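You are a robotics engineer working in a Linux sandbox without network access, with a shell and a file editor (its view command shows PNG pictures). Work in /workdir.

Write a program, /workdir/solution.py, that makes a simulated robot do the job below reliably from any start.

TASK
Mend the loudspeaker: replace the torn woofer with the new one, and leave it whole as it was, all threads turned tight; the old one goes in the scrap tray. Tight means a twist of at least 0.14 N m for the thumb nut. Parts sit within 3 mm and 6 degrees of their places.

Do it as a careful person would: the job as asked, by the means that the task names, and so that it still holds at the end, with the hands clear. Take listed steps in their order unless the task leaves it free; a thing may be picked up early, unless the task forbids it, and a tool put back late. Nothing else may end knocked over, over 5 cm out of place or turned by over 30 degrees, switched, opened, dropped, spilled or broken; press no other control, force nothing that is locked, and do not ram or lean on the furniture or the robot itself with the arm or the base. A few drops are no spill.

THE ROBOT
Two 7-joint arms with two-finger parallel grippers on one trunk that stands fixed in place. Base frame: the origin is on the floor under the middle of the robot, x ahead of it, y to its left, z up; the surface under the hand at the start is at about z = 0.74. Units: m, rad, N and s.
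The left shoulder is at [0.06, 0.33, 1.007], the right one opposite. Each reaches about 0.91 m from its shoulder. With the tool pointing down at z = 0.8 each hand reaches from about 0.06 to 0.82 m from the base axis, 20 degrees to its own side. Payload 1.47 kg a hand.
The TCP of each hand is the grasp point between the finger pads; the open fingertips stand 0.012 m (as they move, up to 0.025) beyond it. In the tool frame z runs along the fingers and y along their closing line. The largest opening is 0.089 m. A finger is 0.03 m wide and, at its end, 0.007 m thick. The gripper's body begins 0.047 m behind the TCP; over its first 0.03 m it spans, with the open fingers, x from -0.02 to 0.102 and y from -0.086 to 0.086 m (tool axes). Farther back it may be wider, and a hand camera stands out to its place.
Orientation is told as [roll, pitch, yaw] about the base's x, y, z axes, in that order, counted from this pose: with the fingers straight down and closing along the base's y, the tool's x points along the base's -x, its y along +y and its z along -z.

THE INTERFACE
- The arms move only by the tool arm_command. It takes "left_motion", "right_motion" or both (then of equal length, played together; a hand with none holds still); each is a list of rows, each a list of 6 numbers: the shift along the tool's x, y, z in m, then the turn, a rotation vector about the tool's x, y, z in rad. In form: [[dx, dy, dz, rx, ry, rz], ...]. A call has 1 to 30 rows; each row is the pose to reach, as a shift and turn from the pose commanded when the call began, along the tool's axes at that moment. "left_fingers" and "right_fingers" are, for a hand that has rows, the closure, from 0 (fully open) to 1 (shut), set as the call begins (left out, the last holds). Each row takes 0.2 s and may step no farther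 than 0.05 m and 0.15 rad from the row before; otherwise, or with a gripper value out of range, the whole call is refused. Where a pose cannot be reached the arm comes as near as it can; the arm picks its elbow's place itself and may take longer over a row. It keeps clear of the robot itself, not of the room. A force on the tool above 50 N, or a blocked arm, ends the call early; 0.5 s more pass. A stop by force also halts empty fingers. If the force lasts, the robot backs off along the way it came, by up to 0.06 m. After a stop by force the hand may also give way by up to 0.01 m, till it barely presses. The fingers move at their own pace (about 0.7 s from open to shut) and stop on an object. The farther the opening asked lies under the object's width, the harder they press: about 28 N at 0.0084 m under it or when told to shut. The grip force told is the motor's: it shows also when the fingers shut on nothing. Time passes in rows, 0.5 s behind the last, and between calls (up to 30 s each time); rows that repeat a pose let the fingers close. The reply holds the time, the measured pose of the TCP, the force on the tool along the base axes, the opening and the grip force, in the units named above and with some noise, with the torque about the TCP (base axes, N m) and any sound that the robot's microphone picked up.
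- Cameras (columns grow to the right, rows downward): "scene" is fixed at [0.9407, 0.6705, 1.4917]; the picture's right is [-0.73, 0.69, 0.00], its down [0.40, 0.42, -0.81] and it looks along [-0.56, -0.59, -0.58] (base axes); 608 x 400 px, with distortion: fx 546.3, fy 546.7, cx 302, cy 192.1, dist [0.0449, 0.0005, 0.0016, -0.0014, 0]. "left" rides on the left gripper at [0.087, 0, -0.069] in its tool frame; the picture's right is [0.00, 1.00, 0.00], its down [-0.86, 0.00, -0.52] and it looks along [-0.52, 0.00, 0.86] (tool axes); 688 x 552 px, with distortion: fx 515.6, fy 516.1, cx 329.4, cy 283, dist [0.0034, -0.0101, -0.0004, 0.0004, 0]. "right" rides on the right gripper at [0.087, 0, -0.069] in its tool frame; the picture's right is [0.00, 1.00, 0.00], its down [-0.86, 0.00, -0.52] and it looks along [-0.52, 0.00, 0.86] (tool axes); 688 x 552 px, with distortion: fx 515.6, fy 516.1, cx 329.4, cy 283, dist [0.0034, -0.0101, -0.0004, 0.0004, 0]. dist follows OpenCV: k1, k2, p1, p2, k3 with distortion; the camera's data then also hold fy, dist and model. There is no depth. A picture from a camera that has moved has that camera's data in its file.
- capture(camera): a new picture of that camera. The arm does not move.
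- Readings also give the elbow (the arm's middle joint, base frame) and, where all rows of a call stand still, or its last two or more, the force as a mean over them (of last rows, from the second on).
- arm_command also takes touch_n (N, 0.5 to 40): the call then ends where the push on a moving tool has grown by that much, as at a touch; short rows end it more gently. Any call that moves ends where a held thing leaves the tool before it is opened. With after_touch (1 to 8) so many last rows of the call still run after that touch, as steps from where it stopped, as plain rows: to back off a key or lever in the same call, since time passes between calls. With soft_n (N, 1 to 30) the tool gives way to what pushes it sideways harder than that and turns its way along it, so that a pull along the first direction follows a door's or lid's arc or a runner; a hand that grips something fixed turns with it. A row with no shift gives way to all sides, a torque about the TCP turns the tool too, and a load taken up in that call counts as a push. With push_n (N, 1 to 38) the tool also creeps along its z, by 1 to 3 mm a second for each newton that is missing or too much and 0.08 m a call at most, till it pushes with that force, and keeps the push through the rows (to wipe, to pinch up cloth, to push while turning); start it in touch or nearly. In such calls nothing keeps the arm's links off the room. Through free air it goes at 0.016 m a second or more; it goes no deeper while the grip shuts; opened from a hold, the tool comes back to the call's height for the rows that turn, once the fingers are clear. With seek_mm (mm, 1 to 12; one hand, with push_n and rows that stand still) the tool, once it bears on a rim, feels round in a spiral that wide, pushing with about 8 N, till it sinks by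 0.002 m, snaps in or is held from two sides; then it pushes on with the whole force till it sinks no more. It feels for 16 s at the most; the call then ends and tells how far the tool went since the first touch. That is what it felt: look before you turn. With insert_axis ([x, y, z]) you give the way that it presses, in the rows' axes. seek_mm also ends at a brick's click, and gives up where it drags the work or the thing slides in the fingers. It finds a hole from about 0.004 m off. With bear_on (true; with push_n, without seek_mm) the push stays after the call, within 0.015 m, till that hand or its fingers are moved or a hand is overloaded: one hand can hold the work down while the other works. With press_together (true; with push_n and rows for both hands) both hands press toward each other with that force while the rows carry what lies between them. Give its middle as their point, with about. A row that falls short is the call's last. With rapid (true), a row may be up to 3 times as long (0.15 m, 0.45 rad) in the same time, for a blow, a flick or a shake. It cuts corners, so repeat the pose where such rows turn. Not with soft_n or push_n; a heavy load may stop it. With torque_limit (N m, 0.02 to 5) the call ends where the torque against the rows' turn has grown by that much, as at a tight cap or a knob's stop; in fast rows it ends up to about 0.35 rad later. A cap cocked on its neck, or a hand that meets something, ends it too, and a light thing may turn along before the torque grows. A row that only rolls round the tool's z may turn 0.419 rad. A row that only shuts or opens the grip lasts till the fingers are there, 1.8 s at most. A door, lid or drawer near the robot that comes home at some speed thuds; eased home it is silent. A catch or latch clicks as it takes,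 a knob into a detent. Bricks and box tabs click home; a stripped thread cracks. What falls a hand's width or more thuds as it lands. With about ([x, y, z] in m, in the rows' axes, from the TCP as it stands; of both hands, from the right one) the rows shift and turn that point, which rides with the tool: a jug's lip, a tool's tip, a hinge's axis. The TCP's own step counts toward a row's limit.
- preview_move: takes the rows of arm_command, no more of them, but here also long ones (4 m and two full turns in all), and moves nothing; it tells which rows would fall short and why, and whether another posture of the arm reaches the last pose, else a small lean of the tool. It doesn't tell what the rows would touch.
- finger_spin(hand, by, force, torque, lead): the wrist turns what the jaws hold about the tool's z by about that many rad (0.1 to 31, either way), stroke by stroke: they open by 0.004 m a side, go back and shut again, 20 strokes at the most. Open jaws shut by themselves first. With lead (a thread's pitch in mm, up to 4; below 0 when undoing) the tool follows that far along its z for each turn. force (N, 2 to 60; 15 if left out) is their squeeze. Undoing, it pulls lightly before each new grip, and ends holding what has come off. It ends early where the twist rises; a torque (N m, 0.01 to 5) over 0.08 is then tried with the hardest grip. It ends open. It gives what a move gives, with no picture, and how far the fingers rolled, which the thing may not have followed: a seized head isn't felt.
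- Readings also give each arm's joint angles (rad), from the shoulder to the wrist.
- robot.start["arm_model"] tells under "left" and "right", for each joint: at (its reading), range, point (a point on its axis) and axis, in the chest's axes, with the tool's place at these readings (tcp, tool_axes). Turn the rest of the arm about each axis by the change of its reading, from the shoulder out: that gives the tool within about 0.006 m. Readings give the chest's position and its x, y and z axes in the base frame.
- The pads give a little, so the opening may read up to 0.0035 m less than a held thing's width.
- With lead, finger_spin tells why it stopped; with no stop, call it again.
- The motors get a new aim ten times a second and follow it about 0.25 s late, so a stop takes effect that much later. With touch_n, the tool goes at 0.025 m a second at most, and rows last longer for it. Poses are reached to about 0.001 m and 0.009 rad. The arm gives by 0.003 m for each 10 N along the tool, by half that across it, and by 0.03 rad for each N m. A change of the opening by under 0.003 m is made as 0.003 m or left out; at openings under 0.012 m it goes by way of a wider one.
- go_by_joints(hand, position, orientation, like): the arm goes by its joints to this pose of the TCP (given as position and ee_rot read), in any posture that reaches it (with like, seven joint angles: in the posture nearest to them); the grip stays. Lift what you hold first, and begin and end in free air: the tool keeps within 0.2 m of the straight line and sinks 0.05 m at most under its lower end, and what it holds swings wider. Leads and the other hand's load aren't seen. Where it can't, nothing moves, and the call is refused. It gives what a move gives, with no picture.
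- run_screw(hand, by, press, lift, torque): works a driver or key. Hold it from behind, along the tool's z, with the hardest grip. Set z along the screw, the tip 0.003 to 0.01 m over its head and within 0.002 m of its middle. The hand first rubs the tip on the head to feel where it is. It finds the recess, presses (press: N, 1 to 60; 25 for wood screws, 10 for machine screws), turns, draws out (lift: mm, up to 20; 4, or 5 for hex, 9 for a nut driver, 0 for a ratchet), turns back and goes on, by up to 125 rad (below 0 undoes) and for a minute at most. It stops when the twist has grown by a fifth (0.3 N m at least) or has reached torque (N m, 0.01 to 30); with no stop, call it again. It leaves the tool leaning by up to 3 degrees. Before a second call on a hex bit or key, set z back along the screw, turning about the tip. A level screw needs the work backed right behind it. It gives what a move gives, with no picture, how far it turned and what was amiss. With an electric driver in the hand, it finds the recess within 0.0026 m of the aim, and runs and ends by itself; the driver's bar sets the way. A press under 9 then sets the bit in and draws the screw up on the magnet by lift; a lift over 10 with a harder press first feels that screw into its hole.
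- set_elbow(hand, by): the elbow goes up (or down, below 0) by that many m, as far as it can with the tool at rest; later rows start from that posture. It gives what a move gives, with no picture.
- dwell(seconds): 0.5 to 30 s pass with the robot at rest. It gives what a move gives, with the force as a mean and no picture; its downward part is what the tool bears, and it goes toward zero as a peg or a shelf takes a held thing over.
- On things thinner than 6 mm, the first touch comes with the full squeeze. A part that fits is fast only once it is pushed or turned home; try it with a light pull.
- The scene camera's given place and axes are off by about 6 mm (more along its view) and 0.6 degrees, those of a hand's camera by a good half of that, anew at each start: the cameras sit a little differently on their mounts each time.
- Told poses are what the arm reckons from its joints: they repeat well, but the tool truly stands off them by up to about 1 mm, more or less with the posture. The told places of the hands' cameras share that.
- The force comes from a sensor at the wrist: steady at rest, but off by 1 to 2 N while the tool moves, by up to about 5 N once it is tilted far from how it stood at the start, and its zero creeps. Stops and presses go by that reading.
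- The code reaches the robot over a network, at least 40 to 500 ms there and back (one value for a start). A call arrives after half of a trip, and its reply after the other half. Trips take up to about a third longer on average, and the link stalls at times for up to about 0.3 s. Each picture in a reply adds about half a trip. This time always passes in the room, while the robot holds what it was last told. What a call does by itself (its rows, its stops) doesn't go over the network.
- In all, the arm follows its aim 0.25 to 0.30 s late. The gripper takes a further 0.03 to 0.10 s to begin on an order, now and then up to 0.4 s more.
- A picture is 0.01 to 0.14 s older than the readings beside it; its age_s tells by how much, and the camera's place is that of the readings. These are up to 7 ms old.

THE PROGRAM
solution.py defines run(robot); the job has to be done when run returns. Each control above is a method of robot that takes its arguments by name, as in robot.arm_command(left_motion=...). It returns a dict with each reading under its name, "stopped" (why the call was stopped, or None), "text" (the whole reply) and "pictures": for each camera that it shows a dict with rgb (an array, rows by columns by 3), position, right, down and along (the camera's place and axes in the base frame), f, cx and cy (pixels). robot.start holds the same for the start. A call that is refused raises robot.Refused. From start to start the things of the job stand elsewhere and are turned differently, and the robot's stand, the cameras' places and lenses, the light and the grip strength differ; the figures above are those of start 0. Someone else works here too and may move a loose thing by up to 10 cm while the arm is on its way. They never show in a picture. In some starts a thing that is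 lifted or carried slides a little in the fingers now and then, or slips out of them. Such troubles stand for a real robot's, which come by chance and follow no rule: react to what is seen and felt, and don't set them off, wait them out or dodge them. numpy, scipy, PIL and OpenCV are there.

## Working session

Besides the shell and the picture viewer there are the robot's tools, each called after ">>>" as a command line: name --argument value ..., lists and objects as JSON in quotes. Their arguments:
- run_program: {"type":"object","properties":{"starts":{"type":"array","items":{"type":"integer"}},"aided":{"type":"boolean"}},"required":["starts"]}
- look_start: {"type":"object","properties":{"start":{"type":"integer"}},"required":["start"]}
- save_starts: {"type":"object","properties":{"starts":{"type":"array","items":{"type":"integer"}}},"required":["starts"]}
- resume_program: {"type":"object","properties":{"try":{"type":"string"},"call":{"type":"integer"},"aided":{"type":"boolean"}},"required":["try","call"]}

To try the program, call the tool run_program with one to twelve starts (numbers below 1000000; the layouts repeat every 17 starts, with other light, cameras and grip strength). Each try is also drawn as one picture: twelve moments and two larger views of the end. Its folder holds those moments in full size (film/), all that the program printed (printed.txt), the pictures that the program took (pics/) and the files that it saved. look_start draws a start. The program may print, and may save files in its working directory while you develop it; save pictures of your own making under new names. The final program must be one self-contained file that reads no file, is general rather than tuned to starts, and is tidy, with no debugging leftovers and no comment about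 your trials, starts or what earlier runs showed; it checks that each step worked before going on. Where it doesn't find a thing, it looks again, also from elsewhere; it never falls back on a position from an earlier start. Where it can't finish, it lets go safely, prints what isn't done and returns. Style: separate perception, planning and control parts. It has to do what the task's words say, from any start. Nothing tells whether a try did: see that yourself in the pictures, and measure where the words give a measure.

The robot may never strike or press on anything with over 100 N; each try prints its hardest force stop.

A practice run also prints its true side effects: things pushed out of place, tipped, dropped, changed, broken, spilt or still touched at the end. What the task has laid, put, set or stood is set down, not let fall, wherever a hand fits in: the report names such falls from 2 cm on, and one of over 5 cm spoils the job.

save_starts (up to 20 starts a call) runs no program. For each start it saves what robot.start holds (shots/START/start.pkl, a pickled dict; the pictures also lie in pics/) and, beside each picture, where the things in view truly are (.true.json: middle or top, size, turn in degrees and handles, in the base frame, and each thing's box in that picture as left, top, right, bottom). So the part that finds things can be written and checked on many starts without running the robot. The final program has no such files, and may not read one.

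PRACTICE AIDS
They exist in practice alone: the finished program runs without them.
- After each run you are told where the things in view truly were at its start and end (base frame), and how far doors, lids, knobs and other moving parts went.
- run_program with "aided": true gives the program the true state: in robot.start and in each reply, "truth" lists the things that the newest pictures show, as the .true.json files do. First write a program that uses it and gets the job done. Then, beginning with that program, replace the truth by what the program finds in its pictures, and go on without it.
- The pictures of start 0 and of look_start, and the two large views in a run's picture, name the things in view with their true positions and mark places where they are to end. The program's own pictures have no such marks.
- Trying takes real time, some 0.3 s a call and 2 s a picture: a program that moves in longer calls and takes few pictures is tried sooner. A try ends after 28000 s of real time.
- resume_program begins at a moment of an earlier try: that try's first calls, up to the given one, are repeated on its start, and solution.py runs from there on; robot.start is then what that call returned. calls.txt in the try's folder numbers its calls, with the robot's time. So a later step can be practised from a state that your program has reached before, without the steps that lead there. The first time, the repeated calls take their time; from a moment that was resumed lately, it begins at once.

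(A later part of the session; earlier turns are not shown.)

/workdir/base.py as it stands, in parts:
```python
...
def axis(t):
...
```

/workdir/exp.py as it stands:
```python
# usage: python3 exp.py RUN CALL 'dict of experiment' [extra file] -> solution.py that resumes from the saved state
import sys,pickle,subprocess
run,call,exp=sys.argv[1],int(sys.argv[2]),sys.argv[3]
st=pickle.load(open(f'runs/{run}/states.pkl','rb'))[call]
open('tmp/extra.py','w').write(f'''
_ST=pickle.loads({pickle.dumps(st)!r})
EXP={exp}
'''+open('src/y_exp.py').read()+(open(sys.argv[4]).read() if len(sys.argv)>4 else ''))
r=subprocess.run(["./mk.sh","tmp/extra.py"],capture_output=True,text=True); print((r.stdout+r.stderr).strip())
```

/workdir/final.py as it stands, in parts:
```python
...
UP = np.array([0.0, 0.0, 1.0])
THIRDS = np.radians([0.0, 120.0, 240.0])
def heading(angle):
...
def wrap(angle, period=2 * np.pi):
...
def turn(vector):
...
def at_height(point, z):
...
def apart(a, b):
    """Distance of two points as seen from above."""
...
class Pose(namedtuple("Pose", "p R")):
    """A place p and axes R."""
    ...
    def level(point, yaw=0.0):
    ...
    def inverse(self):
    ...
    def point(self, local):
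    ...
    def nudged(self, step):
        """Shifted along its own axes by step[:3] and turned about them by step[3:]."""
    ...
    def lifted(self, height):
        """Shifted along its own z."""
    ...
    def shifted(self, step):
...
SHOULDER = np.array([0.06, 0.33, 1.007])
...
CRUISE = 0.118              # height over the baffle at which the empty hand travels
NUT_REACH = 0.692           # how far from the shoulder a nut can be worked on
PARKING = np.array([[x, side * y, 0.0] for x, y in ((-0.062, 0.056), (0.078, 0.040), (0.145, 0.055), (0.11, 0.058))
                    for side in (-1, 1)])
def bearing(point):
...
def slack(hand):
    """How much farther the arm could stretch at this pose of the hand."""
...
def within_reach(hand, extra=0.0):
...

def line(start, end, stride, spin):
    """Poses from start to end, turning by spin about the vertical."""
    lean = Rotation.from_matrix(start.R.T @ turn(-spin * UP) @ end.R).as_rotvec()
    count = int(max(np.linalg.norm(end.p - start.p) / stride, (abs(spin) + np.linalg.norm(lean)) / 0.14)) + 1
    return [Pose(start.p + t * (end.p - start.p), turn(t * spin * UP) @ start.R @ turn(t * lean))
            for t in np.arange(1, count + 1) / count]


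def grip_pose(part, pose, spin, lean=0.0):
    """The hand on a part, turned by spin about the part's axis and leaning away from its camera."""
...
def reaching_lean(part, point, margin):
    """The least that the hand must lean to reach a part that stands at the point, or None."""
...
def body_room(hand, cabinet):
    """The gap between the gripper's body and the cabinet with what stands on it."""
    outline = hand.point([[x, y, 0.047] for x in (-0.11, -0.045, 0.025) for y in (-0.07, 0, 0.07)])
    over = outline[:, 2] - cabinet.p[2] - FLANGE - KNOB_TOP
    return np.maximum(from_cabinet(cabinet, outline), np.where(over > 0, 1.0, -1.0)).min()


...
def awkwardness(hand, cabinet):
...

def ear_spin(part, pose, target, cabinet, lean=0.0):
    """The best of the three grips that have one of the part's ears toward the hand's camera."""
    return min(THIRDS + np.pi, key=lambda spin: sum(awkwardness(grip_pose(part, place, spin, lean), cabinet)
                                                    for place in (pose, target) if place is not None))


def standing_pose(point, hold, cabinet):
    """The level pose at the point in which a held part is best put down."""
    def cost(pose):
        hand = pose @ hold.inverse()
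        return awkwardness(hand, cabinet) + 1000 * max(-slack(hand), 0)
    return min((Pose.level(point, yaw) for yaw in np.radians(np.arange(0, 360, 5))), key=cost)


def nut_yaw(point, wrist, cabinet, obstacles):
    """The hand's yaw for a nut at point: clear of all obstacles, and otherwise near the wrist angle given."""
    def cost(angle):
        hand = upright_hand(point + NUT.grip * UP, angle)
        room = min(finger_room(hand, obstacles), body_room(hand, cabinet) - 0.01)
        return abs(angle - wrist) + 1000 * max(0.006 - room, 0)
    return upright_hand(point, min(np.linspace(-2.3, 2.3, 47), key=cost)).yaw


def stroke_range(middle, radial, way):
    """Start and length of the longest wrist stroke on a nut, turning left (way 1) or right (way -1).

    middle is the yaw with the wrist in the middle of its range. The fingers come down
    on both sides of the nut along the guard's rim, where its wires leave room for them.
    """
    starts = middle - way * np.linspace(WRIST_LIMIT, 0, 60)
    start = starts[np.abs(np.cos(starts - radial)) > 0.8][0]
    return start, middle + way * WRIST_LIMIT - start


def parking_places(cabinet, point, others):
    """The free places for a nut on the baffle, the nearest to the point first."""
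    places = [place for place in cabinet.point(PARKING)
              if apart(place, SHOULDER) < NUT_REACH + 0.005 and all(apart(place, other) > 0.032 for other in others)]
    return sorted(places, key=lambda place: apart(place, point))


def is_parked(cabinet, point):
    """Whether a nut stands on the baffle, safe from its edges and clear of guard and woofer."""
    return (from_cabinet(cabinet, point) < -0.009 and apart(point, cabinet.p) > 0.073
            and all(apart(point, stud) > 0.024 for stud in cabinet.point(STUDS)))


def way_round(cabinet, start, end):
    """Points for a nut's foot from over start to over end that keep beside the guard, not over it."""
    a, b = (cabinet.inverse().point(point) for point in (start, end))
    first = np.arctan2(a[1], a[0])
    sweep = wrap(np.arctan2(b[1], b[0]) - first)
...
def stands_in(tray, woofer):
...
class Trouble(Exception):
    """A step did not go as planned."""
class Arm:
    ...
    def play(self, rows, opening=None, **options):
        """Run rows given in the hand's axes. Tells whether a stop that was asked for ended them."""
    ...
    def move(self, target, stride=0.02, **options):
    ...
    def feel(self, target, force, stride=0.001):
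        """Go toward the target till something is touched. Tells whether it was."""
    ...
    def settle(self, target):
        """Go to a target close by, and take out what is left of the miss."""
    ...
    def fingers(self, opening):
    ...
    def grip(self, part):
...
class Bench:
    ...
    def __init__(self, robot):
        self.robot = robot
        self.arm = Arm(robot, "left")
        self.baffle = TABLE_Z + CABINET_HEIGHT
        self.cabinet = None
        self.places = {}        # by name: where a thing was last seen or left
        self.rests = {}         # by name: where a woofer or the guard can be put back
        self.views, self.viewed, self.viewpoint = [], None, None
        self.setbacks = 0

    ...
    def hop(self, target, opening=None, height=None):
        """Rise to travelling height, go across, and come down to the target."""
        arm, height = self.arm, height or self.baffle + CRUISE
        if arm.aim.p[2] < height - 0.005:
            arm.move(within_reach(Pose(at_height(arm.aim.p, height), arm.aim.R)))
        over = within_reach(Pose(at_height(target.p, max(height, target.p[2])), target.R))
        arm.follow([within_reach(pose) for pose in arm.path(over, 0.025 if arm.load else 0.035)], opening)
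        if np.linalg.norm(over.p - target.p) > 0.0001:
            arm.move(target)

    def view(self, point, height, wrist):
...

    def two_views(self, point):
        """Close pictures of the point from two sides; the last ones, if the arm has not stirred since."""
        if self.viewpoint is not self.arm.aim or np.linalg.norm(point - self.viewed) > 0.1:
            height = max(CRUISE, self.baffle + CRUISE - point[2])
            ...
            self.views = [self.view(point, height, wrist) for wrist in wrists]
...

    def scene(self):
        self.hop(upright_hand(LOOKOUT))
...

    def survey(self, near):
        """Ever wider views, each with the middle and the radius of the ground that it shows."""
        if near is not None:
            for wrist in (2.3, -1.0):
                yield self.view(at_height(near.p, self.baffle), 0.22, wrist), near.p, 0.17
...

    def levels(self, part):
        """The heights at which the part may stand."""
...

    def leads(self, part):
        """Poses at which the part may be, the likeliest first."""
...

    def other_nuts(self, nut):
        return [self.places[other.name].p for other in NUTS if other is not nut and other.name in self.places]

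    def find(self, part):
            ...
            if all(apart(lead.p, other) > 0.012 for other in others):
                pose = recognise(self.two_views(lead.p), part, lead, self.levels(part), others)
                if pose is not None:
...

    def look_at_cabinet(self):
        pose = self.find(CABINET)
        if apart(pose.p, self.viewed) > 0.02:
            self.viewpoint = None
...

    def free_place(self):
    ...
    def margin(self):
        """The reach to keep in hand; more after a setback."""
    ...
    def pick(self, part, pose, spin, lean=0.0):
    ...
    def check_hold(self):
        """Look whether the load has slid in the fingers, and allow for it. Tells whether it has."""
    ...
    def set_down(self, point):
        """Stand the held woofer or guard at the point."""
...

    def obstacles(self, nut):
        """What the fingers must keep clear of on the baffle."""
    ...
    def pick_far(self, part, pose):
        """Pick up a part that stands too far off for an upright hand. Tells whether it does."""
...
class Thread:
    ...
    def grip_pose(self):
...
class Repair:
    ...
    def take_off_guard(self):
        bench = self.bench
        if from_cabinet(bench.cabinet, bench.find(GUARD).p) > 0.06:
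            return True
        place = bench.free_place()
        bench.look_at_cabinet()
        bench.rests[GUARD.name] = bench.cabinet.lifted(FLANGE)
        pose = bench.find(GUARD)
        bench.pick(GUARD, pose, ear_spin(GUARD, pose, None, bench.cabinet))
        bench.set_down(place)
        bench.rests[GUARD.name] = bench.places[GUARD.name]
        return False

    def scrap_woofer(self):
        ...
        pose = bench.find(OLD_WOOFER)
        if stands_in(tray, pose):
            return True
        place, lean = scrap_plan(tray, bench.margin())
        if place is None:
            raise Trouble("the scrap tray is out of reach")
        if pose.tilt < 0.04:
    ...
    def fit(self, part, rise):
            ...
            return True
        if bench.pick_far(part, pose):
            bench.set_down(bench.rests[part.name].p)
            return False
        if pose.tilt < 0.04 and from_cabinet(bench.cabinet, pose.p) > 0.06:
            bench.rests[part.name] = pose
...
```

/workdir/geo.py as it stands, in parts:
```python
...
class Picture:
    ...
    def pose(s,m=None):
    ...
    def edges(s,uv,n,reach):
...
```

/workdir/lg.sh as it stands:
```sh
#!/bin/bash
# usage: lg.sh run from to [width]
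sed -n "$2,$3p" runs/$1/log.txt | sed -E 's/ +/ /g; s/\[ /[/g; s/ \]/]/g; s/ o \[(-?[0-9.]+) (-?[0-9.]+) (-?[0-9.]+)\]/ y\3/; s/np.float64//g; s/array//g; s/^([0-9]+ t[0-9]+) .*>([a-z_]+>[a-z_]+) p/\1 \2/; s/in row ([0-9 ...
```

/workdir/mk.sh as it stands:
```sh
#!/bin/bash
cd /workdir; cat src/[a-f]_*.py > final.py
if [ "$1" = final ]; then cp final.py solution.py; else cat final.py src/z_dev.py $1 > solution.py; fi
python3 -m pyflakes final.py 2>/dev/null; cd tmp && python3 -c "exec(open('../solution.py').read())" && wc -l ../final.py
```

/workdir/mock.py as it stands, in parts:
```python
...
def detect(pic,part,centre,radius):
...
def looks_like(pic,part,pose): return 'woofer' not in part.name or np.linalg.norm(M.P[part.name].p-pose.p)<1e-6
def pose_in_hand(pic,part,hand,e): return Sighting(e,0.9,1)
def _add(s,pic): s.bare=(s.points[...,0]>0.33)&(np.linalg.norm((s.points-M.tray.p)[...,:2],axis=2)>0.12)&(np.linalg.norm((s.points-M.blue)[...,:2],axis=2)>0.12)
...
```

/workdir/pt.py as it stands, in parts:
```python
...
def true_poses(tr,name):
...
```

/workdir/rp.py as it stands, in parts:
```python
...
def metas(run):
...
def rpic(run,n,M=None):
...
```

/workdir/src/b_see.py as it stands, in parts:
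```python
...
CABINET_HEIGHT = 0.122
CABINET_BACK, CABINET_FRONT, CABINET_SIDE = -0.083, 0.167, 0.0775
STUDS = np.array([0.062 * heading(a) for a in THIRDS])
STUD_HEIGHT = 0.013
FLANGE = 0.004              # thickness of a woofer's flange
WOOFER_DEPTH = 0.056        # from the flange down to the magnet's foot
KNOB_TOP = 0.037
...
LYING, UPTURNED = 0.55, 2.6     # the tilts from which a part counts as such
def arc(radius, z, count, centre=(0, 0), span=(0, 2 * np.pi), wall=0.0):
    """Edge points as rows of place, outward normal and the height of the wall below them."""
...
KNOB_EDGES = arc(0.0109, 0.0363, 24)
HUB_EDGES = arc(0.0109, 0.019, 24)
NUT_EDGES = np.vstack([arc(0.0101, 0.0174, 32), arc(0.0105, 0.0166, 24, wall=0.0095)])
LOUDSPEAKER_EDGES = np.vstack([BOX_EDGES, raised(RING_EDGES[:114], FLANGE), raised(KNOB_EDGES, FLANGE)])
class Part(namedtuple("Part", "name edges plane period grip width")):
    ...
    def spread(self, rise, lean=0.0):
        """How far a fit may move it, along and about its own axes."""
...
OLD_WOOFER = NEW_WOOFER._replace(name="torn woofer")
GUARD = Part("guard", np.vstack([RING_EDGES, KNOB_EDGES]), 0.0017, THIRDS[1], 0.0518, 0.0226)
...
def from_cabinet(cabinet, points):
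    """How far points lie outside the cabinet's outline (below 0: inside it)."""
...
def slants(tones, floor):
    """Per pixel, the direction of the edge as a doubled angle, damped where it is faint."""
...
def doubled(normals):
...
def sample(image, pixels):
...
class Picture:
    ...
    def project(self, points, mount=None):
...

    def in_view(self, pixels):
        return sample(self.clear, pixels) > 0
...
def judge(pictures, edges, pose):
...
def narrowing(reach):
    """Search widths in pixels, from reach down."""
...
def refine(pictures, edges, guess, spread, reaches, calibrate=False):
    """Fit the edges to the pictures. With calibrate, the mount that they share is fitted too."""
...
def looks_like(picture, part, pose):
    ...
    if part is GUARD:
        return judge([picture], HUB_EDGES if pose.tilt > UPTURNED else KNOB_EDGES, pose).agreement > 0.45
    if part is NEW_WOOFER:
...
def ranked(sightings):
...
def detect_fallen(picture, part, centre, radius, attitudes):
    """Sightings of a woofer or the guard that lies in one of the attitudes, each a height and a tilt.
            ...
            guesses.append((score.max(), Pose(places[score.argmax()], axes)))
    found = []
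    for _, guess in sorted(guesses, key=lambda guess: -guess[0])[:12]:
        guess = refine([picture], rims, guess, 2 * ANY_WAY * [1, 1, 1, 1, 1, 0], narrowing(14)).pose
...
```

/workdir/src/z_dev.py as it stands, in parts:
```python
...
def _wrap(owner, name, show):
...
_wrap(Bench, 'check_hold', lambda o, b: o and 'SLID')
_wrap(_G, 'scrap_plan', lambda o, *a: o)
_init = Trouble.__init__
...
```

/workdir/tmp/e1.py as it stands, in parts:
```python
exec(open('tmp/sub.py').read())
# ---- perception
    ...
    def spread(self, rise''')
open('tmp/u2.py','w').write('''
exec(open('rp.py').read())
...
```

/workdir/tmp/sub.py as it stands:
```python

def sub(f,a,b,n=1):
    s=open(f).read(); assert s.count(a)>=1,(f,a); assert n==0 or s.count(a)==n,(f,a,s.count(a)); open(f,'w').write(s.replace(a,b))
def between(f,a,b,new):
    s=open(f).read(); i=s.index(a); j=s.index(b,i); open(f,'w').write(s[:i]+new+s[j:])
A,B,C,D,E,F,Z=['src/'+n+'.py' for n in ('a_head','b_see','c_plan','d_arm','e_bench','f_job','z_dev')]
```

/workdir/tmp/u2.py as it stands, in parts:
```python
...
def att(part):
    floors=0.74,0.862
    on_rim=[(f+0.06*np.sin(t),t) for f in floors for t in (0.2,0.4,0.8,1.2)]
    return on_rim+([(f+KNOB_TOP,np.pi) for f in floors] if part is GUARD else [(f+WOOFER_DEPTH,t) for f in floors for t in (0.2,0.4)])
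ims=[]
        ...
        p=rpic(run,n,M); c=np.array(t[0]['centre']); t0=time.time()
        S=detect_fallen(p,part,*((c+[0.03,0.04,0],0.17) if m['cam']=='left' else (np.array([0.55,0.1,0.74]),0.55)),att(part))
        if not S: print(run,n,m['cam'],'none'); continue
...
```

```bash
cd /workdir; cat > tmp/u4.py <<'EOF'
exec(open('rp.py').read())
SP=np.array([np.r_[r*heading(a)+0.021*UP,heading(a+np.pi/2),0] for a in THIRDS+np.pi/3 for r in (0.017,0.019,0.027,0.029,0.031,0.033)])
import os
out={'guard':[],'woof':[],'woofflip':[]}
for run in sorted(os.listdir('runs')):
    if run[:3] not in('011','012'): continue
    M=metas(run)
    for k,(n,m) in enumerate(M.items()):
        if not('view' in m['where'] or m['cam']=='scene') or k%3: continue
        p=None
        for name,key in (('wire guard','guard'),('new woofer','woof'),('torn woofer','woof')):
            ts=true_poses(m['truth'] or [],name)
            if not ts or ts[0][1]>2: continue
            g=true_poses(m['truth'] or [],'wire guard')
            if key=='woof' and (not g or apart(g[0][0].p,ts[0][0].p)<0.05): continue
            p=p or rpic(run,n,M); s=refine([p],GUARD.edges,ts[0][0],GUARD.spread(0.002),narrowing(6))
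            if s.share<0.9: continue
            d=np.linalg.norm(p.told.p-s.pose.p)
            out[key].append((d,s.agreement,judge([p],SP,s.pose).agreement,judge([p],KNOB_EDGES,s.pose).agreement))
            if key=='woof':
                q=s.pose.nudged([0,0,0.003,np.pi,0,0]); out['woofflip'].append((d,s.agreement,judge([p],SP,q).agreement,judge([p],arc(0.0105,0.0225,24),q).agreement))
for k,v in out.items():
    v=np.array(v)
    for lo,hi in ((0,0.3),(0.3,0.5),(0.5,2)):
        w=v[(v[:,0]>lo)&(v[:,0]<=hi)]
        if len(w): print(k,lo,len(w),'all',np.percentile(w[:,1],[0,5,50,95,100]).round(2),'spokes',np.percentile(w[:,2],[0,5,50,95,100]).round(2),'knob',np.percentile(w[:,3],[0,5,50,95,100]).round(2))
EOF
python3 tmp/u4.py
```

```text
guard 0 223 all [0.25 0.74 0.83 0.94 0.95] spokes [-0.24  0.58  0.79  0.94  0.97] knob [0.05 0.75 0.89 0.96 0.98]
guard 0.3 75 all [0.6  0.65 0.92 0.95 0.95] spokes [0.33 0.38 0.75 0.92 0.94] knob [0.5  0.7  0.89 0.93 0.95]
guard 0.5 73 all [0.25 0.27 0.53 0.7  0.89] spokes [-0.45 -0.39  0.01  0.41  0.5 ] knob [-0.41 -0.22  0.31  0.6   0.8 ]
woof 0 108 all [0.36 0.59 0.66 0.78 0.8 ] spokes [-0.38 -0.31 -0.18  0.01  0.19] knob [-0.28 -0.21 -0.1   0.05  0.13]
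woof 0.3 23 all [0.24 0.49 0.73 0.77 0.8 ] spokes [-0.38 -0.37 -0.12  0.23  0.26] knob [-0.23 -0.03  0.05  0.26  0.27]
woof 0.5 72 all [0.25 0.36 0.58 0.78 0.87] spokes [-0.61 -0.51 -0.28  0.21  0.34] knob [-0.29 -0.19  0.18  0.62  0.8 ]
woofflip 0 108 all [0.36 0.59 0.66 0.78 0.8 ] spokes [-0.29 -0.23 -0.09  0.16  0.49] knob [0.24 0.27 0.38 0.53 0.65]
woofflip 0.3 23 all [0.24 0.49 0.73 0.77 0.8 ] spokes [-0.42 -0.26 -0.11  0.15  0.18] knob [0.06 0.09 0.24 0.47 0.58]
woofflip 0.5 72 all [0.25 0.36 0.58 0.78 0.87] spokes [-0.7  -0.53 -0.02  0.29  0.34] knob [-0.08 -0.05  0.09  0.56  0.63]
```

```bash
cd /workdir; cat > tmp/e2.py <<'EOF'
exec(open('tmp/sub.py').read())
sub(B,'''HUB_EDGES = arc(0.0109, 0.019, 24)
''','''SPOKE_EDGES = np.array([np.r_[r * heading(a) + 0.021 * UP, heading(a + np.pi / 2), 0.0]
                        for a in THIRDS + np.pi / 3 for r in (0.017, 0.019, 0.027, 0.029, 0.031, 0.033)])
''')
sub(B,"HUB_EDGES if pose","SPOKE_EDGES if pose")
sub(B,'''STUDS = np.array([0.062 * heading(a) for a in THIRDS])
''','''EAR_RADIUS = 0.062
STUDS = np.array([EAR_RADIUS * heading(a) for a in THIRDS])
''')
# ---- planning
sub(C,'''PARKING = np''','''SLANT = 0.73                # of the fingers over the table when they take the guard by an ear
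PARKING = np''')
sub(C,'''def line(start''','''def viewing_wrists(pose):
    """The wrist angles for two views of a part: from its sides, or more from its face if it lies or is far off."""
    if LYING < pose.tilt < UPTURNED:
        middle = np.arctan2(pose.R[1, 2], pose.R[0, 2]) - bearing(pose.p)
        return [float(np.clip(wrap(middle + side), -2.5, 2.5)) for side in (-0.7, 0.7)]
    return [-2.3, 2.3] if apart(pose.p, SHOULDER) > 0.76 else [-1.3, 1.3]


def line(start''')
sub(C,'''    outline = hand.point([[x, y, 0.047] for x in (-0.11, -0.045, 0.025) for y in (-0.07, 0, 0.07)])
''','''    outline = hand.point([[x, y, z] for x in (-0.11, -0.045, 0.025) for y in (-0.07, 0, 0.07) for z in (0.047, 0.14)])
''')
sub(C,'''def ear_spin(''','''def strain(hand, cabinet):
    """As awkwardness, for a pose that may also be out of reach."""
    return awkwardness(hand, cabinet) + 1000 * max(-slack(hand), 0)


def ear_spin(''')
between(C,'''    def cost(pose):
        hand = pose @ hold''','''def nut_yaw''','''    return min((Pose.level(point, yaw) for yaw in np.radians(np.arange(0, 360, 5))),
               key=lambda pose: strain(pose @ hold.inverse(), cabinet))


def lying_grips(part, pose, cabinet):
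    """Spin and lean of the grips on a part that lies on its side, the best first.

    The fingers close along a level line, and the hand stands more upright than the part.
    """
    uphill = np.arctan2(pose.R[2, 1], pose.R[2, 0])
    grips = [(uphill, lean) for lean in (0.3, 0.6, 0.9, 1.2)] + [(uphill + np.pi, -lean) for lean in (0.3, 0.6)]

    def cost(grip):
        hand = grip_pose(part, pose, *grip)
        return strain(hand.lifted(0.04), cabinet) + strain(hand, cabinet) + 8 * hand.tilt ** 2 + 4 * grip[1] ** 2
    return sorted(grips, key=cost)


def slanting_hand(ear, toward, side):
    """The hand with one finger over an ear of the guard and one under it, slanting down along the heading toward.

    side, 1 or -1, tells where its camera is.
    """
    hand = Pose.level(ear, toward + np.pi).nudged([0, 0, 0, 0, np.pi / 2 - SLANT, 0])
    return hand.nudged([0, 0, 0.01, 0, 0, side * np.pi / 2])


def turning_plan(guard, place, cabinet):
    """The hand on an ear of the upturned guard, and where it leaves that ear once it has rolled half round."""
    def cost(hand):
        askew = wrap(np.arctan2(-hand.R[1, 2], -hand.R[0, 2]) - bearing(hand.p))
        return 4 * askew ** 2 + strain(hand, cabinet) + strain(hand.lifted(0.05), cabinet)

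    plans = []
    for side in (-1, 1):
        takes = []
        for ear in guard.point(STUDS):
            inward = np.arctan2(guard.p[1] - ear[1], guard.p[0] - ear[0])
            takes += [slanting_hand(ear, inward + angle, side) for angle in (-0.4, 0.0, 0.4)]
        leaves = [slanting_hand(place - EAR_RADIUS * heading(toward) + KNOB_TOP * UP, toward, -side)
                  for toward in bearing(place) + np.linspace(-1.2, 1.2, 9)]
        plans.append((min(takes, key=cost), min(leaves, key=cost)))
    return min(plans, key=lambda plan: cost(plan[0]) + cost(plan[1]))


''')
# ---- bench
sub(E,"self.views, self.viewed, self.viewpoint = [], None, None","self.views, self.viewed, self.viewpoint = [], None, None")
sub(E,'''        if np.linalg.norm(over.p - target.p) > 0.0001:
            arm.move(target)
''','''        if np.linalg.norm(over.p - target.p) > 0.0001 and arm.feel(target, 10, stride=0.005):
            raise Trouble("the hand met something on its way down")
''')
between(E,"    def two_views","    def scene",'''    def two_views(self, pose):
        """Close pictures of a part from two sides; the last ones, if they will do and the arm has not stirred since."""
        if (self.viewpoint is not self.arm.aim or np.linalg.norm(pose.p - self.viewed.p) > 0.1
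                or viewing_wrists(pose) != viewing_wrists(self.viewed)):
            height = max(CRUISE, self.baffle + CRUISE - pose.p[2])
            wrists = sorted(viewing_wrists(pose), key=lambda wrist: abs(wrist - self.arm.wrist))
            self.views = [self.view(pose.p, height, wrist) for wrist in wrists]
            self.viewed, self.viewpoint = pose, self.arm.aim
        return self.views

''')
sub(E,"self.two_views(lead.p)","self.two_views(lead)")
sub(E,"apart(pose.p, self.viewed) > 0.02","apart(pose.p, self.viewed.p) > 0.02")
sub(E,"for wrist in (2.3, -1.0):","for wrist in (2.3, 0.2, -1.9):")
between(E,"    def leads","    def other_nuts",'''    def attitudes(self, part):
        """Height and tilt for each way in which a woofer or the guard may lie after a fall."""
        floors = self.baffle - CABINET_HEIGHT, self.baffle
        on_rim = [(floor + 0.06 * np.sin(tilt), tilt) for floor in floors for tilt in (0.2, 0.4, 0.8, 1.2)]
        if part is GUARD:
            return on_rim + [(floor + KNOB_TOP, np.pi) for floor in floors]
        return on_rim + [(floor + WOOFER_DEPTH, tilt) for floor in floors for tilt in (0.2, 0.4)]

    def leads(self, part):
        """Poses at which the part may be, the likeliest first."""
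        near = self.places.get(part.name)
        if near is not None:
            yield near
        for picture, centre, radius in self.survey(near):
            seen = ranked(s for z in self.levels(part) for s in detect(picture, part, at_height(centre, z), radius))
            yield from (s.pose for s in seen[:4] if s.agreement > 0.5)
            if part.eared and near is not None:
                seen = detect_fallen(picture, part, centre, radius, self.attitudes(part))
                yield from (s.pose for s in seen[:2] if s.agreement > 0.55)

''')
sub(E,'''    def obstacles(self''','''    def turn_over(self, guard, place):
        """Pinch the upturned guard by an ear, roll it half round, and lay it down at the place."""
        arm = self.arm
        take, leave = turning_plan(guard, place, self.cabinet)
        self.hop(take.lifted(0.05), 0.03)
        arm.settle(take.lifted(0.04))
        if arm.feel(take, 4, stride=0.004):
            raise Trouble("the fingers met something on the way to the guard's ear")
        arm.fingers(0.018)
        arm.move(take.shifted(0.08 * UP).lifted(-0.045), stride=0.01, opening=0.0)
        arm.move(within_reach(Pose(at_height(arm.aim.p, self.baffle + 0.15), take.R)))
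        roll = -np.sign(arm.aim.R[2, 1]) * np.pi
        arm.play([[0, 0, 0, 0, 0, angle] for angle in np.linspace(roll / 12, roll, 12)])
        self.hop(leave.shifted(0.08 * UP).lifted(-0.045), height=self.baffle + 0.15)
        self.places[GUARD.name] = Pose.level(place)
        arm.fingers(0.03)
        arm.feel(leave, 4, stride=0.003)
        arm.move(arm.aim.shifted(0.035 * at_height(leave.R[:, 2], 0.0)), stride=0.003)

    def set_right(self, part, pose):
        """Bring a woofer or the guard that has fallen over or far off to a free place. Tells whether it had."""
        if pose.tilt < LYING and reaching_lean(part, pose.p, self.margin() - 0.005) == 0:
            return False
        place = self.free_place()
        self.rests[part.name] = Pose.level(place + (part is not GUARD) * WOOFER_DEPTH * UP)
        if part is GUARD and pose.tilt > UPTURNED:
            self.turn_over(pose, place)
            return True
        if pose.tilt < LYING:
            self.pick_far(part, pose)
        else:
            self.pick(part, pose, *lying_grips(part, pose, self.cabinet)[self.setbacks // 2 % 3])
            self.arm.move(within_reach(self.arm.aim.shifted(0.04 * UP)))
            self.check_hold()
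        self.set_down(self.rests[part.name].p)
        return True

    def obstacles(self''')
# ---- job
sub(F,'''        if bench.pick_far(part, pose):
            bench.set_down(bench.rests[part.name].p)
            return False
''','''        if bench.set_right(part, pose):
            return False
''')
sub(F,'''        if stands_in(tray, pose):
            return True
''','''        if stands_in(tray, pose):
            return True
        if bench.set_right(OLD_WOOFER, pose):
            return False
''')
sub(F,'''        if from_cabinet(bench.cabinet, bench.find(GUARD).p) > 0.06:
            return True
''','''        pose = bench.find(GUARD)
        if from_cabinet(bench.cabinet, pose.p) > 0.06:
            return True
        if bench.set_right(GUARD, pose):
            return False
''')
sub(Z,"_wrap(_G, 'scrap_plan'","_wrap(_G, 'lying_grips', lambda o, *a: np.round(o, 2).tolist())\n_wrap(_G, 'detect_fallen', lambda o, *a: [(s.pose.p, round(s.pose.tilt, 2), round(s.agreement, 2)) for s in o[:3]])\n_wrap(_G, 'scrap_plan'")
sub('mock.py',"def pose_in_hand","def detect_fallen(*a): return []\ndef pose_in_hand")
EOF
python3 tmp/e2.py; ./mk.sh; python3 mock.py 2>&1 | tail -20 | cut -c1-150; grep -n "^-- pass\|DROP" runs/01[3-9]*/log.txt runs/020*/log.txt | head -50
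```

```text
1591 ../final.py
The loudspeaker is mended and the torn woofer is in the scrap tray.
7 t 1023 calls 485 pics 78 air 62 slack 0.030 q 2.63 [-0.48 -0.47 -0.47] old off 0.000 0.0 -0.0 -0.0
The loudspeaker is mended and the torn woofer is in the scrap tray.
8 t 1038 calls 498 pics 78 air 61 slack -0.000 q 2.63 [-0.47 -0.49 -0.47] old off 0.000 0.0 0.0 0.0
The loudspeaker is mended and the torn woofer is in the scrap tray.
9 t 1035 calls 501 pics 78 air 61 slack -0.000 q 2.63 [-0.6  -0.49 -0.47] old off 0.000 0.0 0.0 0.0
The loudspeaker is mended and the torn woofer is in the scrap tray.
10 t 1045 calls 505 pics 78 air 60 slack 0.040 q 2.63 [-0.47 -0.44 -0.53] old off 0.000 0.0 -0.0 -0.0
The loudspeaker is mended and the torn woofer is in the scrap tray.
11 t 1045 calls 504 pics 78 air 61 slack -0.000 q 2.63 [-0.56 -0.47 -0.47] old off 0.000 0.0 -0.0 -0.0
The loudspeaker is mended and the torn woofer is in the scrap tray.
12 t 1049 calls 507 pics 78 air 61 slack -0.000 q 2.63 [-0.47 -0.48 -0.47] old off 0.000 0.25 0.0 0.0
The loudspeaker is mended and the torn woofer is in the scrap tray.
13 t 1035 calls 490 pics 78 air 61 slack -0.000 q 2.63 [-0.47 -0.46 -0.47] old off 0.000 0.6 0.0 -0.0
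The loudspeaker is mended and the torn woofer is in the scrap tray.
14 t 1011 calls 487 pics 78 air 62 slack 0.024 q 2.63 [-0.47 -0.49 -0.47] old off 0.000 0.0 0.0 -0.0
The loudspeaker is mended and the torn woofer is in the scrap tray.
15 t 1052 calls 500 pics 81 air 72 slack -0.000 q 2.73 [-0.45 -0.47 -0.45] old off 0.000 0.0 -0.0 0.0
The loudspeaker is mended and the torn woofer is in the scrap tray.
16 t 1031 calls 488 pics 78 air 61 slack -0.000 q 2.63 [-0.52 -0.47 -0.47] old off 0.000 0.25 -0.0 -0.0
runs/013_start56/log.txt:2:-- pass after call 0
runs/013_start56/log.txt:37:DROP at [0.681  0.2751 0.9434]
runs/013_start56/log.txt:42:-- pass after call 29
runs/013_start56/log.txt:72:DROP at [0.6006 0.1284 0.9436]
runs/013_start56/log.txt:77:-- pass after call 53
runs/013_start56/log.txt:112:-- pass after call 79
runs/013_start56/log.txt:147:-- pass after call 105
runs/013_start56/log.txt:181:-- pass after call 130
runs/014_start56/log.txt:2:-- pass after call 0
runs/014_start56/log.txt:32:DROP at [0.6125 0.15   0.9442]
runs/014_start56/log.txt:37:-- pass after call 24
runs/014_start56/log.txt:67:-- pass after call 46
runs/014_start56/log.txt:96:-- pass after call 67
runs/015_start56/log.txt:2:-- pass after call 0
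runs/015_start56/log.txt:32:DROP at [0.623  0.1709 0.9442]
runs/015_start56/log.txt:37:-- pass after call 24
runs/016_start56/log.txt:2:-- pass after call 0
runs/016_start56/log.txt:30:DROP at [0.6577 0.234  0.9434]
runs/016_start56/log.txt:35:-- pass after call 22
runs/016_start56/log.txt:70:-- pass after call 49
runs/016_start56/log.txt:106:-- pass after call 77
runs/017_start56/log.txt:2:-- pass after call 0
runs/017_start56/log.txt:30:DROP at [0.4642 0.3475 0.9733]
runs/017_start56/log.txt:35:-- pass after call 22
runs/017_start56/log.txt:74:DROP at [0.5216 0.2978 0.9748]
runs/017_start56/log.txt:79:-- pass after call 54
runs/017_start56/log.txt:114:-- pass after call 81
runs/018_start56/log.txt:2:-- pass after call 0
runs/018_start56/log.txt:32:DROP at [0.5391 0.2272 0.9733]
runs/018_start56/log.txt:37:-- pass after call 24
runs/019_start56/log.txt:2:-- pass after call 0
runs/019_start56/log.txt:30:DROP at [0.5624 0.188  0.9738]
runs/019_start56/log.txt:35:-- pass after call 22
runs/020_start56/log.txt:2:-- pass after call 0
runs/020_start56/log.txt:35:DROP at [0.5858 0.1482 0.9739]
runs/020_start56/log.txt:40:-- pass after call 27
```

```bash
cd /workdir; python3 mock.py 2>&1 | grep -c "is mended"; sed -n 357,360p runs/016_start56/calls.txt; python3 exp.py 016_start56 22 "dict(passes=4,steps=1)"
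```

```text
17
357 722.8 s capture
358 724.3 s arm_command
359 725.5 s arm_command
360 727.8 s arm_command
1591 ../final.py
```

>>> resume_program --try "016_start56" --call 358 --aided true

```text
start 56: the program ran to its end; ended at 1544 s after 157 calls; force stops 0; side effects: none; picture: runs/022_start56/film.png
truly, at the start (base frame, m): speaker cabinet middle [0.61, 0.088, 0.807], turned -76.0 degrees; new woofer middle [0.428, 0.401, 0.781], turned -74.0 degrees; wire guard middle [0.602, 0.122, 0.884], turned -76.0 degrees; thumb nut middle [0.614, 0.068, 0.877], turned -76.0 degrees; thumb nut middle [0.645, 0.172, 0.877], turned -76.0 degrees; thumb nut middle [0.54, 0.147, 0.877], turned -76.0 degrees; torn woofer middle [0.602, 0.122, 0.843], turned -76.0 degrees; scrap tray top [0.391, -0.197, 0.744], turned -128.0 degrees; scrap tray middle [0.391, -0.197, 0.752], turned -128.0 degrees; blue spares tray middle [0.426, 0.408, 0.746], turned -74.0 degrees
truly, at the end (base frame, m): speaker cabinet middle [0.61, 0.088, 0.807], turned -77.0 degrees; new woofer middle [0.602, 0.122, 0.843], turned -77.0 degrees; thumb nut middle [0.657, 0.061, 0.871], turned 135.0 degrees; thumb nut middle [0.641, 0.202, 0.871], turned -36.0 degrees; thumb nut middle [0.53, 0.176, 0.871], turned -28.0 degrees; torn woofer middle [0.397, -0.202, 0.781], turned -60.0 degrees; blue spares tray middle [0.426, 0.408, 0.746], turned -74.0 degrees
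Trouble: the guard is nowhere to be seen.
Trouble: the guard is nowhere to be seen.
Trouble: the guard is nowhere to be seen.
Trouble: the guard is nowhere to be seen.
STOPPED the guard is nowhere to be seen
```

```bash
cd /workdir; ./lg.sh 022_start56 1 75 220
```

```text
== STEP fit ['guard', 0.004]
-- pass after call 0
1 t726 two_views>view [0.6583 0.2336 0.98] y2.473 F [-0.1 0.2 1.] Mz -0.02 w 0.0309 q7 -0.456 es 0.02 
2 t728 two_views>view [0.6014 0.1332 0.9805] y1.485 F [0. 0.3 0.7] Mz -0.03 w 0.0888 q7 -1.215 es 0.03 
3 pic fit>look_at_cabinet>find>two_views>view
4 t733 two_views>view [0.5989 0.1261 0.9807] y-2.196 F [-0.4 -0.1 1.1] Mz -0.02 w 0.0888 q7 1.318 es 0.00 
5 pic fit>look_at_cabinet>find>two_views>view
 # recognise ('cabinet', 'p [0.6003 0.1288 0.8619] y -76.4 tilt 0.0 | err mm [-0.2 -0.1 -0.1] true yaw -77.0 tilt 0', 0.95)
 # nut_on_stud ('[(([0.657, 0.061, 0.862]), 135.0, 0), (([0.641, 0.202, 0.862]), -36.0, 0), (([0.53 , 0.176, 0.862]), -28.0, 0)]', None)
 # nut_on_stud ('[(([0.657, 0.061, 0.862]), 135.0, 0), (([0.641, 0.202, 0.862]), -36.0, 0), (([0.53 , 0.176, 0.862]), -28.0, 0)]', None)
 # nut_on_stud ('[(([0.657, 0.061, 0.862]), 135.0, 0), (([0.641, 0.202, 0.862]), -36.0, 0), (([0.53 , 0.176, 0.862]), -28.0, 0)]', None)
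 # cabinet_exactly ('p [0.6003 0.1288 0.8619] y -76.4 tilt 0.0 | err mm [-0.3 -0.1 -0.1] true yaw -77.0 tilt 0', ([-0. , 0.1, 0.]))
6 t740 two_views>view [0.6566 0.2304 1.0092] y-2.004 F [-0.6 0.2 1.1] Mz -0.02 w 0.0888 q7 1.295 es -0.00 
7 pic fit>find>two_views>view
8 t746 two_views>view [0.6576 0.2376 1.0094] y1.681 F [-0.3 -0.2 0.9] Mz -0.02 w 0.0888 q7 -1.206 es 0.03 
9 pic fit>find>two_views>view
 # recognise ('guard', '[(([0.8676, 0.266 , 0.7395]), 87.0, 180)]', None)
10 t756 survey>view [0.6392 0.2638 1.0713] y-1.557 F [0.1 0. 0.4] Mz -0.03 w 0.0888 q7 1.682 es -0.00 
11 t758 survey>view [0.6358 0.2699 1.0828] y-0.996 F [-0.2 0.4 0.5] Mz -0.03 w 0.0888 q7 2.217 es -0.01 
12 pic fit>find>leads>survey>view
 # detect_fallen []
13 t772 survey>view [0.6867 0.2375 1.0821] y-3.107 F [-0.3 -0.3 0.6] Mz -0.03 w 0.0888 q7 0.215 es 0.01 
14 pic fit>find>leads>survey>view
 # detect_fallen []
15 t787 survey>view [0.6382 0.1976 1.0821] y1.081 F [0. 0.2 0.3] Mz -0.03 w 0.0888 q7 -1.723 es 0.03 
16 pic fit>find>leads>survey>view
17 t792 two_views>view [0.601 0.1314 0.9852] y1.485 F [-0.4 0.2 0.8] Mz -0.02 w 0.0888 q7 -1.183 es 0.04 
18 pic fit>find>two_views>view
19 t797 two_views>view [0.5985 0.1245 0.9856] y-2.199 F [-0.4 0. 0.9] Mz -0.02 w 0.0888 q7 1.339 es 0.01 
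20 pic fit>find>two_views>view
 # recognise ('guard', '[]', None)
 # detect_fallen []
21 t808 survey>scene [0.4001 0.3606 1.1999] y-3.056 F [0.1 0.2 1.] Mz -0.02 w 0.0888 q7 0.037 es 0.01 
22 pic fit>find>leads>survey>scene
 # detect_fallen []
23 t835 survey>view [0.5585 0.4364 1.1121] y-0.71 F [-0.4 0.1 1.] Mz -0.03 w 0.0888 q7 2.215 es -0.00 
24 pic fit>find>leads>survey>view
 # detect_fallen []
25 t853 survey>view [0.5822 0.152 1.1134] y-1.245 F [-0.4 0. 1.] Mz -0.03 w 0.0888 q7 2.255 es 0.01 
26 pic fit>find>leads>survey>view
 # detect_fallen []
27 t871 survey>view [0.5038 -0.0941 1.1131] y-1.665 F [0. -0.1 1.1] Mz -0.03 w 0.0888 q7 2.306 es 0.01 
28 pic fit>find>leads>survey>view
 # detect_fallen []
29 t892 survey>view [0.3808 -0.1446 1.1127] y2.166 F [0. 0.1 0.8] Mz -0.02 w 0.0888 q7 0.176 es 0.05 
30 pic fit>find>leads>survey>view
 # detect_fallen [(([0.3889, -0.1935, 0.7429]), 0.03, 0.81), (([0.3893, -0.1937, 0.7413]), 0.24, 0.73)]
31 t912 two_views>view [0.4362 -0.1782 0.98] y-2.854 F [-0.6 -0.5 0.5] Mz -0.02 w 0.0888 q7 1.377 es 0.04 
32 pic fit>find>two_views>view
33 t917 two_views>view [0.356 -0.2286 0.9807] y0.832 F [-0.3 -0.1 1.3] Mz -0.02 w 0.0888 q7 -0.922 es 0.08 
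34 pic fit>find>two_views>view
 # recognise ('guard', '[]', None)
 # recognise ('guard', '[]', None)
35 t928 survey>view [0.4053 0.2956 1.1131] y3.04 F [0. 0.2 0.8] Mz -0.02 w 0.0888 q7 -0.264 es -0.09 
36 pic fit>find>leads>survey>view
 # detect_fallen []
TROUBLE 36 the guard is nowhere to be seen
-- pass after call 36
37 t945 mend_posture p [0.4012 0.3603 1.2006] y-3.051 F [-0.2 0.3 0.7] Mz -0.02 w 0.0888 q7 -0.18 es -0.06 
38 t947 mend_posture p [0.3999 0.3595 1.1995] y-3.053 F [0.1 -0.1 0.8] Mz -0.02 w 0.0888 q7 0.003 es 0.00 
39 t951 two_views>view [0.5979 0.1264 0.9798] y-2.201 F [0. 0. 1.1] Mz -0.02 w 0.0888 q7 1.374 es 0.02 
40 pic fit>look_at_cabinet>find>two_views>view
41 t957 two_views>view [0.6007 0.1326 0.9801] y1.485 F [0.2 0. 0.8] Mz -0.03 w 0.0888 q7 -1.133 es 0.05 
42 pic fit>look_at_cabinet>find>two_views>view
 # recognise ('cabinet', 'p [0.6003 0.1286 0.862] y -76.4 tilt 0.0 | err mm [-0.3 -0.4 -0.] true yaw -77.0 tilt 0', 0.94)
 # nut_on_stud ('[(([0.657, 0.061, 0.862]), 135.0, 0), (([0.641, 0.202, 0.862]), -36.0, 0), (([0.53 , 0.176, 0.862]), -28.0, 0)]', None)
 # nut_on_stud ('[(([0.657, 0.061, 0.862]), 135.0, 0), (([0.641, 0.202, 0.862]), -36.0, 0), (([0.53 , 0.176, 0.862]), -28.0, 0)]', None)
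 # nut_on_stud ('[(([0.657, 0.061, 0.862]), 135.0, 0), (([0.641, 0.202, 0.862]), -36.0, 0), (([0.53 , 0.176, 0.862]), -28.0, 0)]', None)
 # cabinet_exactly ('p [0.6001 0.1288 0.8619] y -76.4 tilt 0.0 | err mm [-0.5 -0.2 -0.1] true yaw -77.0 tilt 0', ([-0.2, 0.2, 0.]))
43 t962 two_views>view [0.6565 0.2369 1.0095] y1.683 F [-0.6 0.1 0.8] Mz -0.02 w 0.0888 q7 -1.152 es 0.05 
44 pic fit>find>two_views>view
45 t967 two_views>view [0.6557 0.2304 1.0092] y-2.003 F [0.3 0.1 1.1] Mz -0.02 w 0.0888 q7 1.339 es 0.01 
46 pic fit>find>two_views>view
 # recognise ('guard', '[(([0.8676, 0.266 , 0.7395]), 87.0, 180)]', None)
47 t974 survey>view [0.6348 0.2688 1.0821] y-1. F [0.4 -0.1 0.7] Mz -0.02 w 0.0888 q7 2.244 es -0.00 
```

```bash
cd /workdir; cat > tmp/e3.py <<'EOF'
exec(open('tmp/sub.py').read())
between(B,"def detect_fallen","    found = []\n    for _, guess",'''def detect_fallen(picture, part, attitudes):
    """Sightings of a woofer or the guard anywhere in the picture, in one of the attitudes (a height and a tilt).

    Its round rims are looked for first; they look the same however it is turned about its axis.
    """
    rims = part.edges[(np.abs(part.edges[:, 2] - part.plane) < 0.007) & (np.hypot(*part.edges[:, :2].T) < 0.057)]
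    field = slants(cv2.GaussianBlur(picture.tones, (0, 0), 2.0), 0.01) * picture.clear[..., None]
    field = cv2.GaussianBlur(field, (0, 0), 1.5)
    rays, guesses = picture.rays(6), []
    for z, tilt in attitudes:
        for angle in np.linspace(0, 2 * np.pi, int(24 * np.sin(tilt)) + 1, endpoint=False):
            axes = turn(tilt * heading(angle))
            facing = rays[(rays[:, 2] < -0.4) & (np.sign(axes[2, 2]) * rays @ axes[:, 2] < -0.3)]
            if len(facing) == 0:
                continue
            places = picture.told.p + facing * (z - picture.told.p[2]) / facing[:, 2:]
            points = places[:, None] + rims[::4, :3] @ axes.T
            pixels = picture.project(points)
            along = picture.project(points + 1e-4 * np.cross(UP, rims[::4, 3:6]) @ axes.T) - pixels
            along /= np.linalg.norm(along, axis=2, keepdims=True) + 1e-12
            score = -(sample(field, pixels) * doubled(along)).sum(2).mean(1)
            guesses.append((score.max(), Pose(places[score.argmax()], axes)))
''')
sub(B,'''    def in_view(self''','''    def rays(self, pitch):
        """The directions in which a grid of its pixels looks."""
        rows, columns = np.mgrid[:self.clear.shape[0]:pitch, :self.clear.shape[1]:pitch].reshape(2, -1)
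        rays = np.c_[columns - self.shot["cx"], rows - self.shot["cy"], np.full(len(rows), self.shot["f"])]
        return rays @ self.told.R.T / np.linalg.norm(rays, axis=1, keepdims=True)

    def in_view(self''')
sub(E,"detect_fallen(picture, part, centre, radius, self.attitudes(part))","detect_fallen(picture, part, self.attitudes(part))")
sub(E,"for tilt in (0.2, 0.4, 0.8, 1.2)]","for tilt in (0.0, 0.2, 0.4, 0.8, 1.2)]")
sub(E,"for tilt in (0.2, 0.4)]","for tilt in (0.0, 0.2, 0.4)]")
sub('tmp/u2.py',"*((c+[0.03,0.04,0],0.17) if m['cam']=='left' else (np.array([0.55,0.1,0.74]),0.55)),","")
sub('tmp/u2.py',"for t in (0.2,0.4,0.8","for t in (0,0.2,0.4,0.8")
sub('tmp/u2.py',"for t in (0.2,0.4)","for t in (0,0.2,0.4)")
sub('tmp/u2.py',"HUB_EDGES","SPOKE_EDGES")
sub('tmp/u2.py',"'012')","'012','022')")
sub('tmp/u2.py',"k>4","k>6")
EOF
python3 tmp/e3.py; (python3 tmp/u2.py 013_start56 014_start56 015_start56 022_start56 > tmp/a.txt 2>&1 &  python3 tmp/u2.py 017_start56 018_start56 019_start56 020_start56 > tmp/b.txt 2>&1; wait); cat tmp/a.txt tmp/b.txt
```

```text
013_start56 60 left none
013_start56 63 left a 0.74 sh 1.00 tilt 8/9 z 0.866 err [-1.  2. -6.] hub 0.83 7.5 s
013_start56 65 scene a 0.60 sh 1.00 tilt 3/9 z 0.765 err [ -35.  -33. -106.] hub -0.56 4.6 s
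013_start56 71 left none
013_start56 73 left none
013_start56 75 left a 0.72 sh 1.00 tilt 25/9 z 0.773 err [-219. -338. -103.] hub 0.03 7.5 s
014_start56 31 left a 0.94 sh 1.00 tilt 10/10 z 0.860 err [-0.  0. -0.] hub 0.85 7.5 s
014_start56 34 left a 0.45 sh 1.00 tilt 29/10 z 0.890 err [-33. -52.  24.] hub -0.23 8.0 s
014_start56 36 scene a 0.89 sh 0.90 tilt 10/10 z 0.868 err [ 8. 11.  8.] hub 0.36 5.0 s
014_start56 38 left a 0.87 sh 0.90 tilt 10/10 z 0.860 err [-1.  2. -0.] hub 0.88 7.7 s
014_start56 40 left a 0.91 sh 0.88 tilt 10/10 z 0.861 err [-0.  0.  0.] hub 0.80 7.7 s
014_start56 42 left none
015_start56 31 left a 0.55 sh 1.00 tilt 9/180 z 0.771 err [ -96. -316.   31.] hub -0.40 8.2 s
015_start56 34 left a 0.88 sh 0.97 tilt 180/180 z 0.777 err [-0. -0.  1.] hub 0.67 8.6 s
015_start56 36 scene none
015_start56 38 left a 0.88 sh 1.00 tilt 180/180 z 0.778 err [-0.  0.  1.] hub 0.87 8.0 s
022_start56 12 left a 0.59 sh 1.00 tilt 14/180 z 0.756 err [-256. -214.   16.] hub -0.44 7.6 s
022_start56 16 left a 0.86 sh 1.00 tilt 180/180 z 0.778 err [-1. -0.  1.] hub 0.63 8.6 s
022_start56 24 left none
022_start56 26 left none
022_start56 48 left a 0.57 sh 1.00 tilt 12/180 z 0.760 err [-256. -211.   20.] hub -0.43 10.0 s
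022_start56 52 left a 0.86 sh 1.00 tilt 179/180 z 0.778 err [-1. -0.  1.] hub 0.80 9.2 s
017_start56 66 left none
017_start56 69 left a 0.67 sh 1.00 tilt 71/70 z 0.786 err [-2. -0. -5.] hub 0.15 10.6 s
017_start56 71 scene none
017_start56 73 left none
017_start56 75 left none
017_start56 77 left none
018_start56 35 left a 0.85 sh 0.70 tilt 70/68 z 0.794 err [0. 1. 1.] hub 0.78 10.0 s
018_start56 38 left none
018_start56 40 scene a 0.85 sh 0.95 tilt 69/68 z 0.794 err [5. 9. 0.] hub 0.19 6.0 s
018_start56 42 left a 0.93 sh 1.00 tilt 69/68 z 0.792 err [ 1.  1. -1.] hub 0.21 10.0 s
018_start56 49 left none
018_start56 51 left none
019_start56 33 left none
019_start56 36 left none
019_start56 38 scene a 0.85 sh 1.00 tilt 69/68 z 0.795 err [5. 9. 2.] hub 0.48 7.4 s
019_start56 40 left a 0.94 sh 1.00 tilt 68/68 z 0.793 err [ 0. -0. -0.] hub 0.10 12.1 s
019_start56 47 left none
019_start56 49 left none
020_start56 35 left a 0.97 sh 1.00 tilt 18/18 z 0.926 err [0. 0. 0.] hub -0.10 10.5 s
020_start56 41 left a 0.94 sh 1.00 tilt 18/18 z 0.926 err [ 0. -0.  0.] hub -0.24 10.4 s
020_start56 43 scene a 0.94 sh 1.00 tilt 21/18 z 0.929 err [7. 8. 4.] hub -0.34 6.4 s
020_start56 54 left a 0.97 sh 0.57 tilt 17/18 z 0.926 err [0. 2. 1.] hub 0.00 12.2 s
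020_start56 61 left a 0.97 sh 0.69 tilt 18/18 z 0.927 err [0. 0. 1.] hub -0.15 10.6 s
020_start56 67 left none
```

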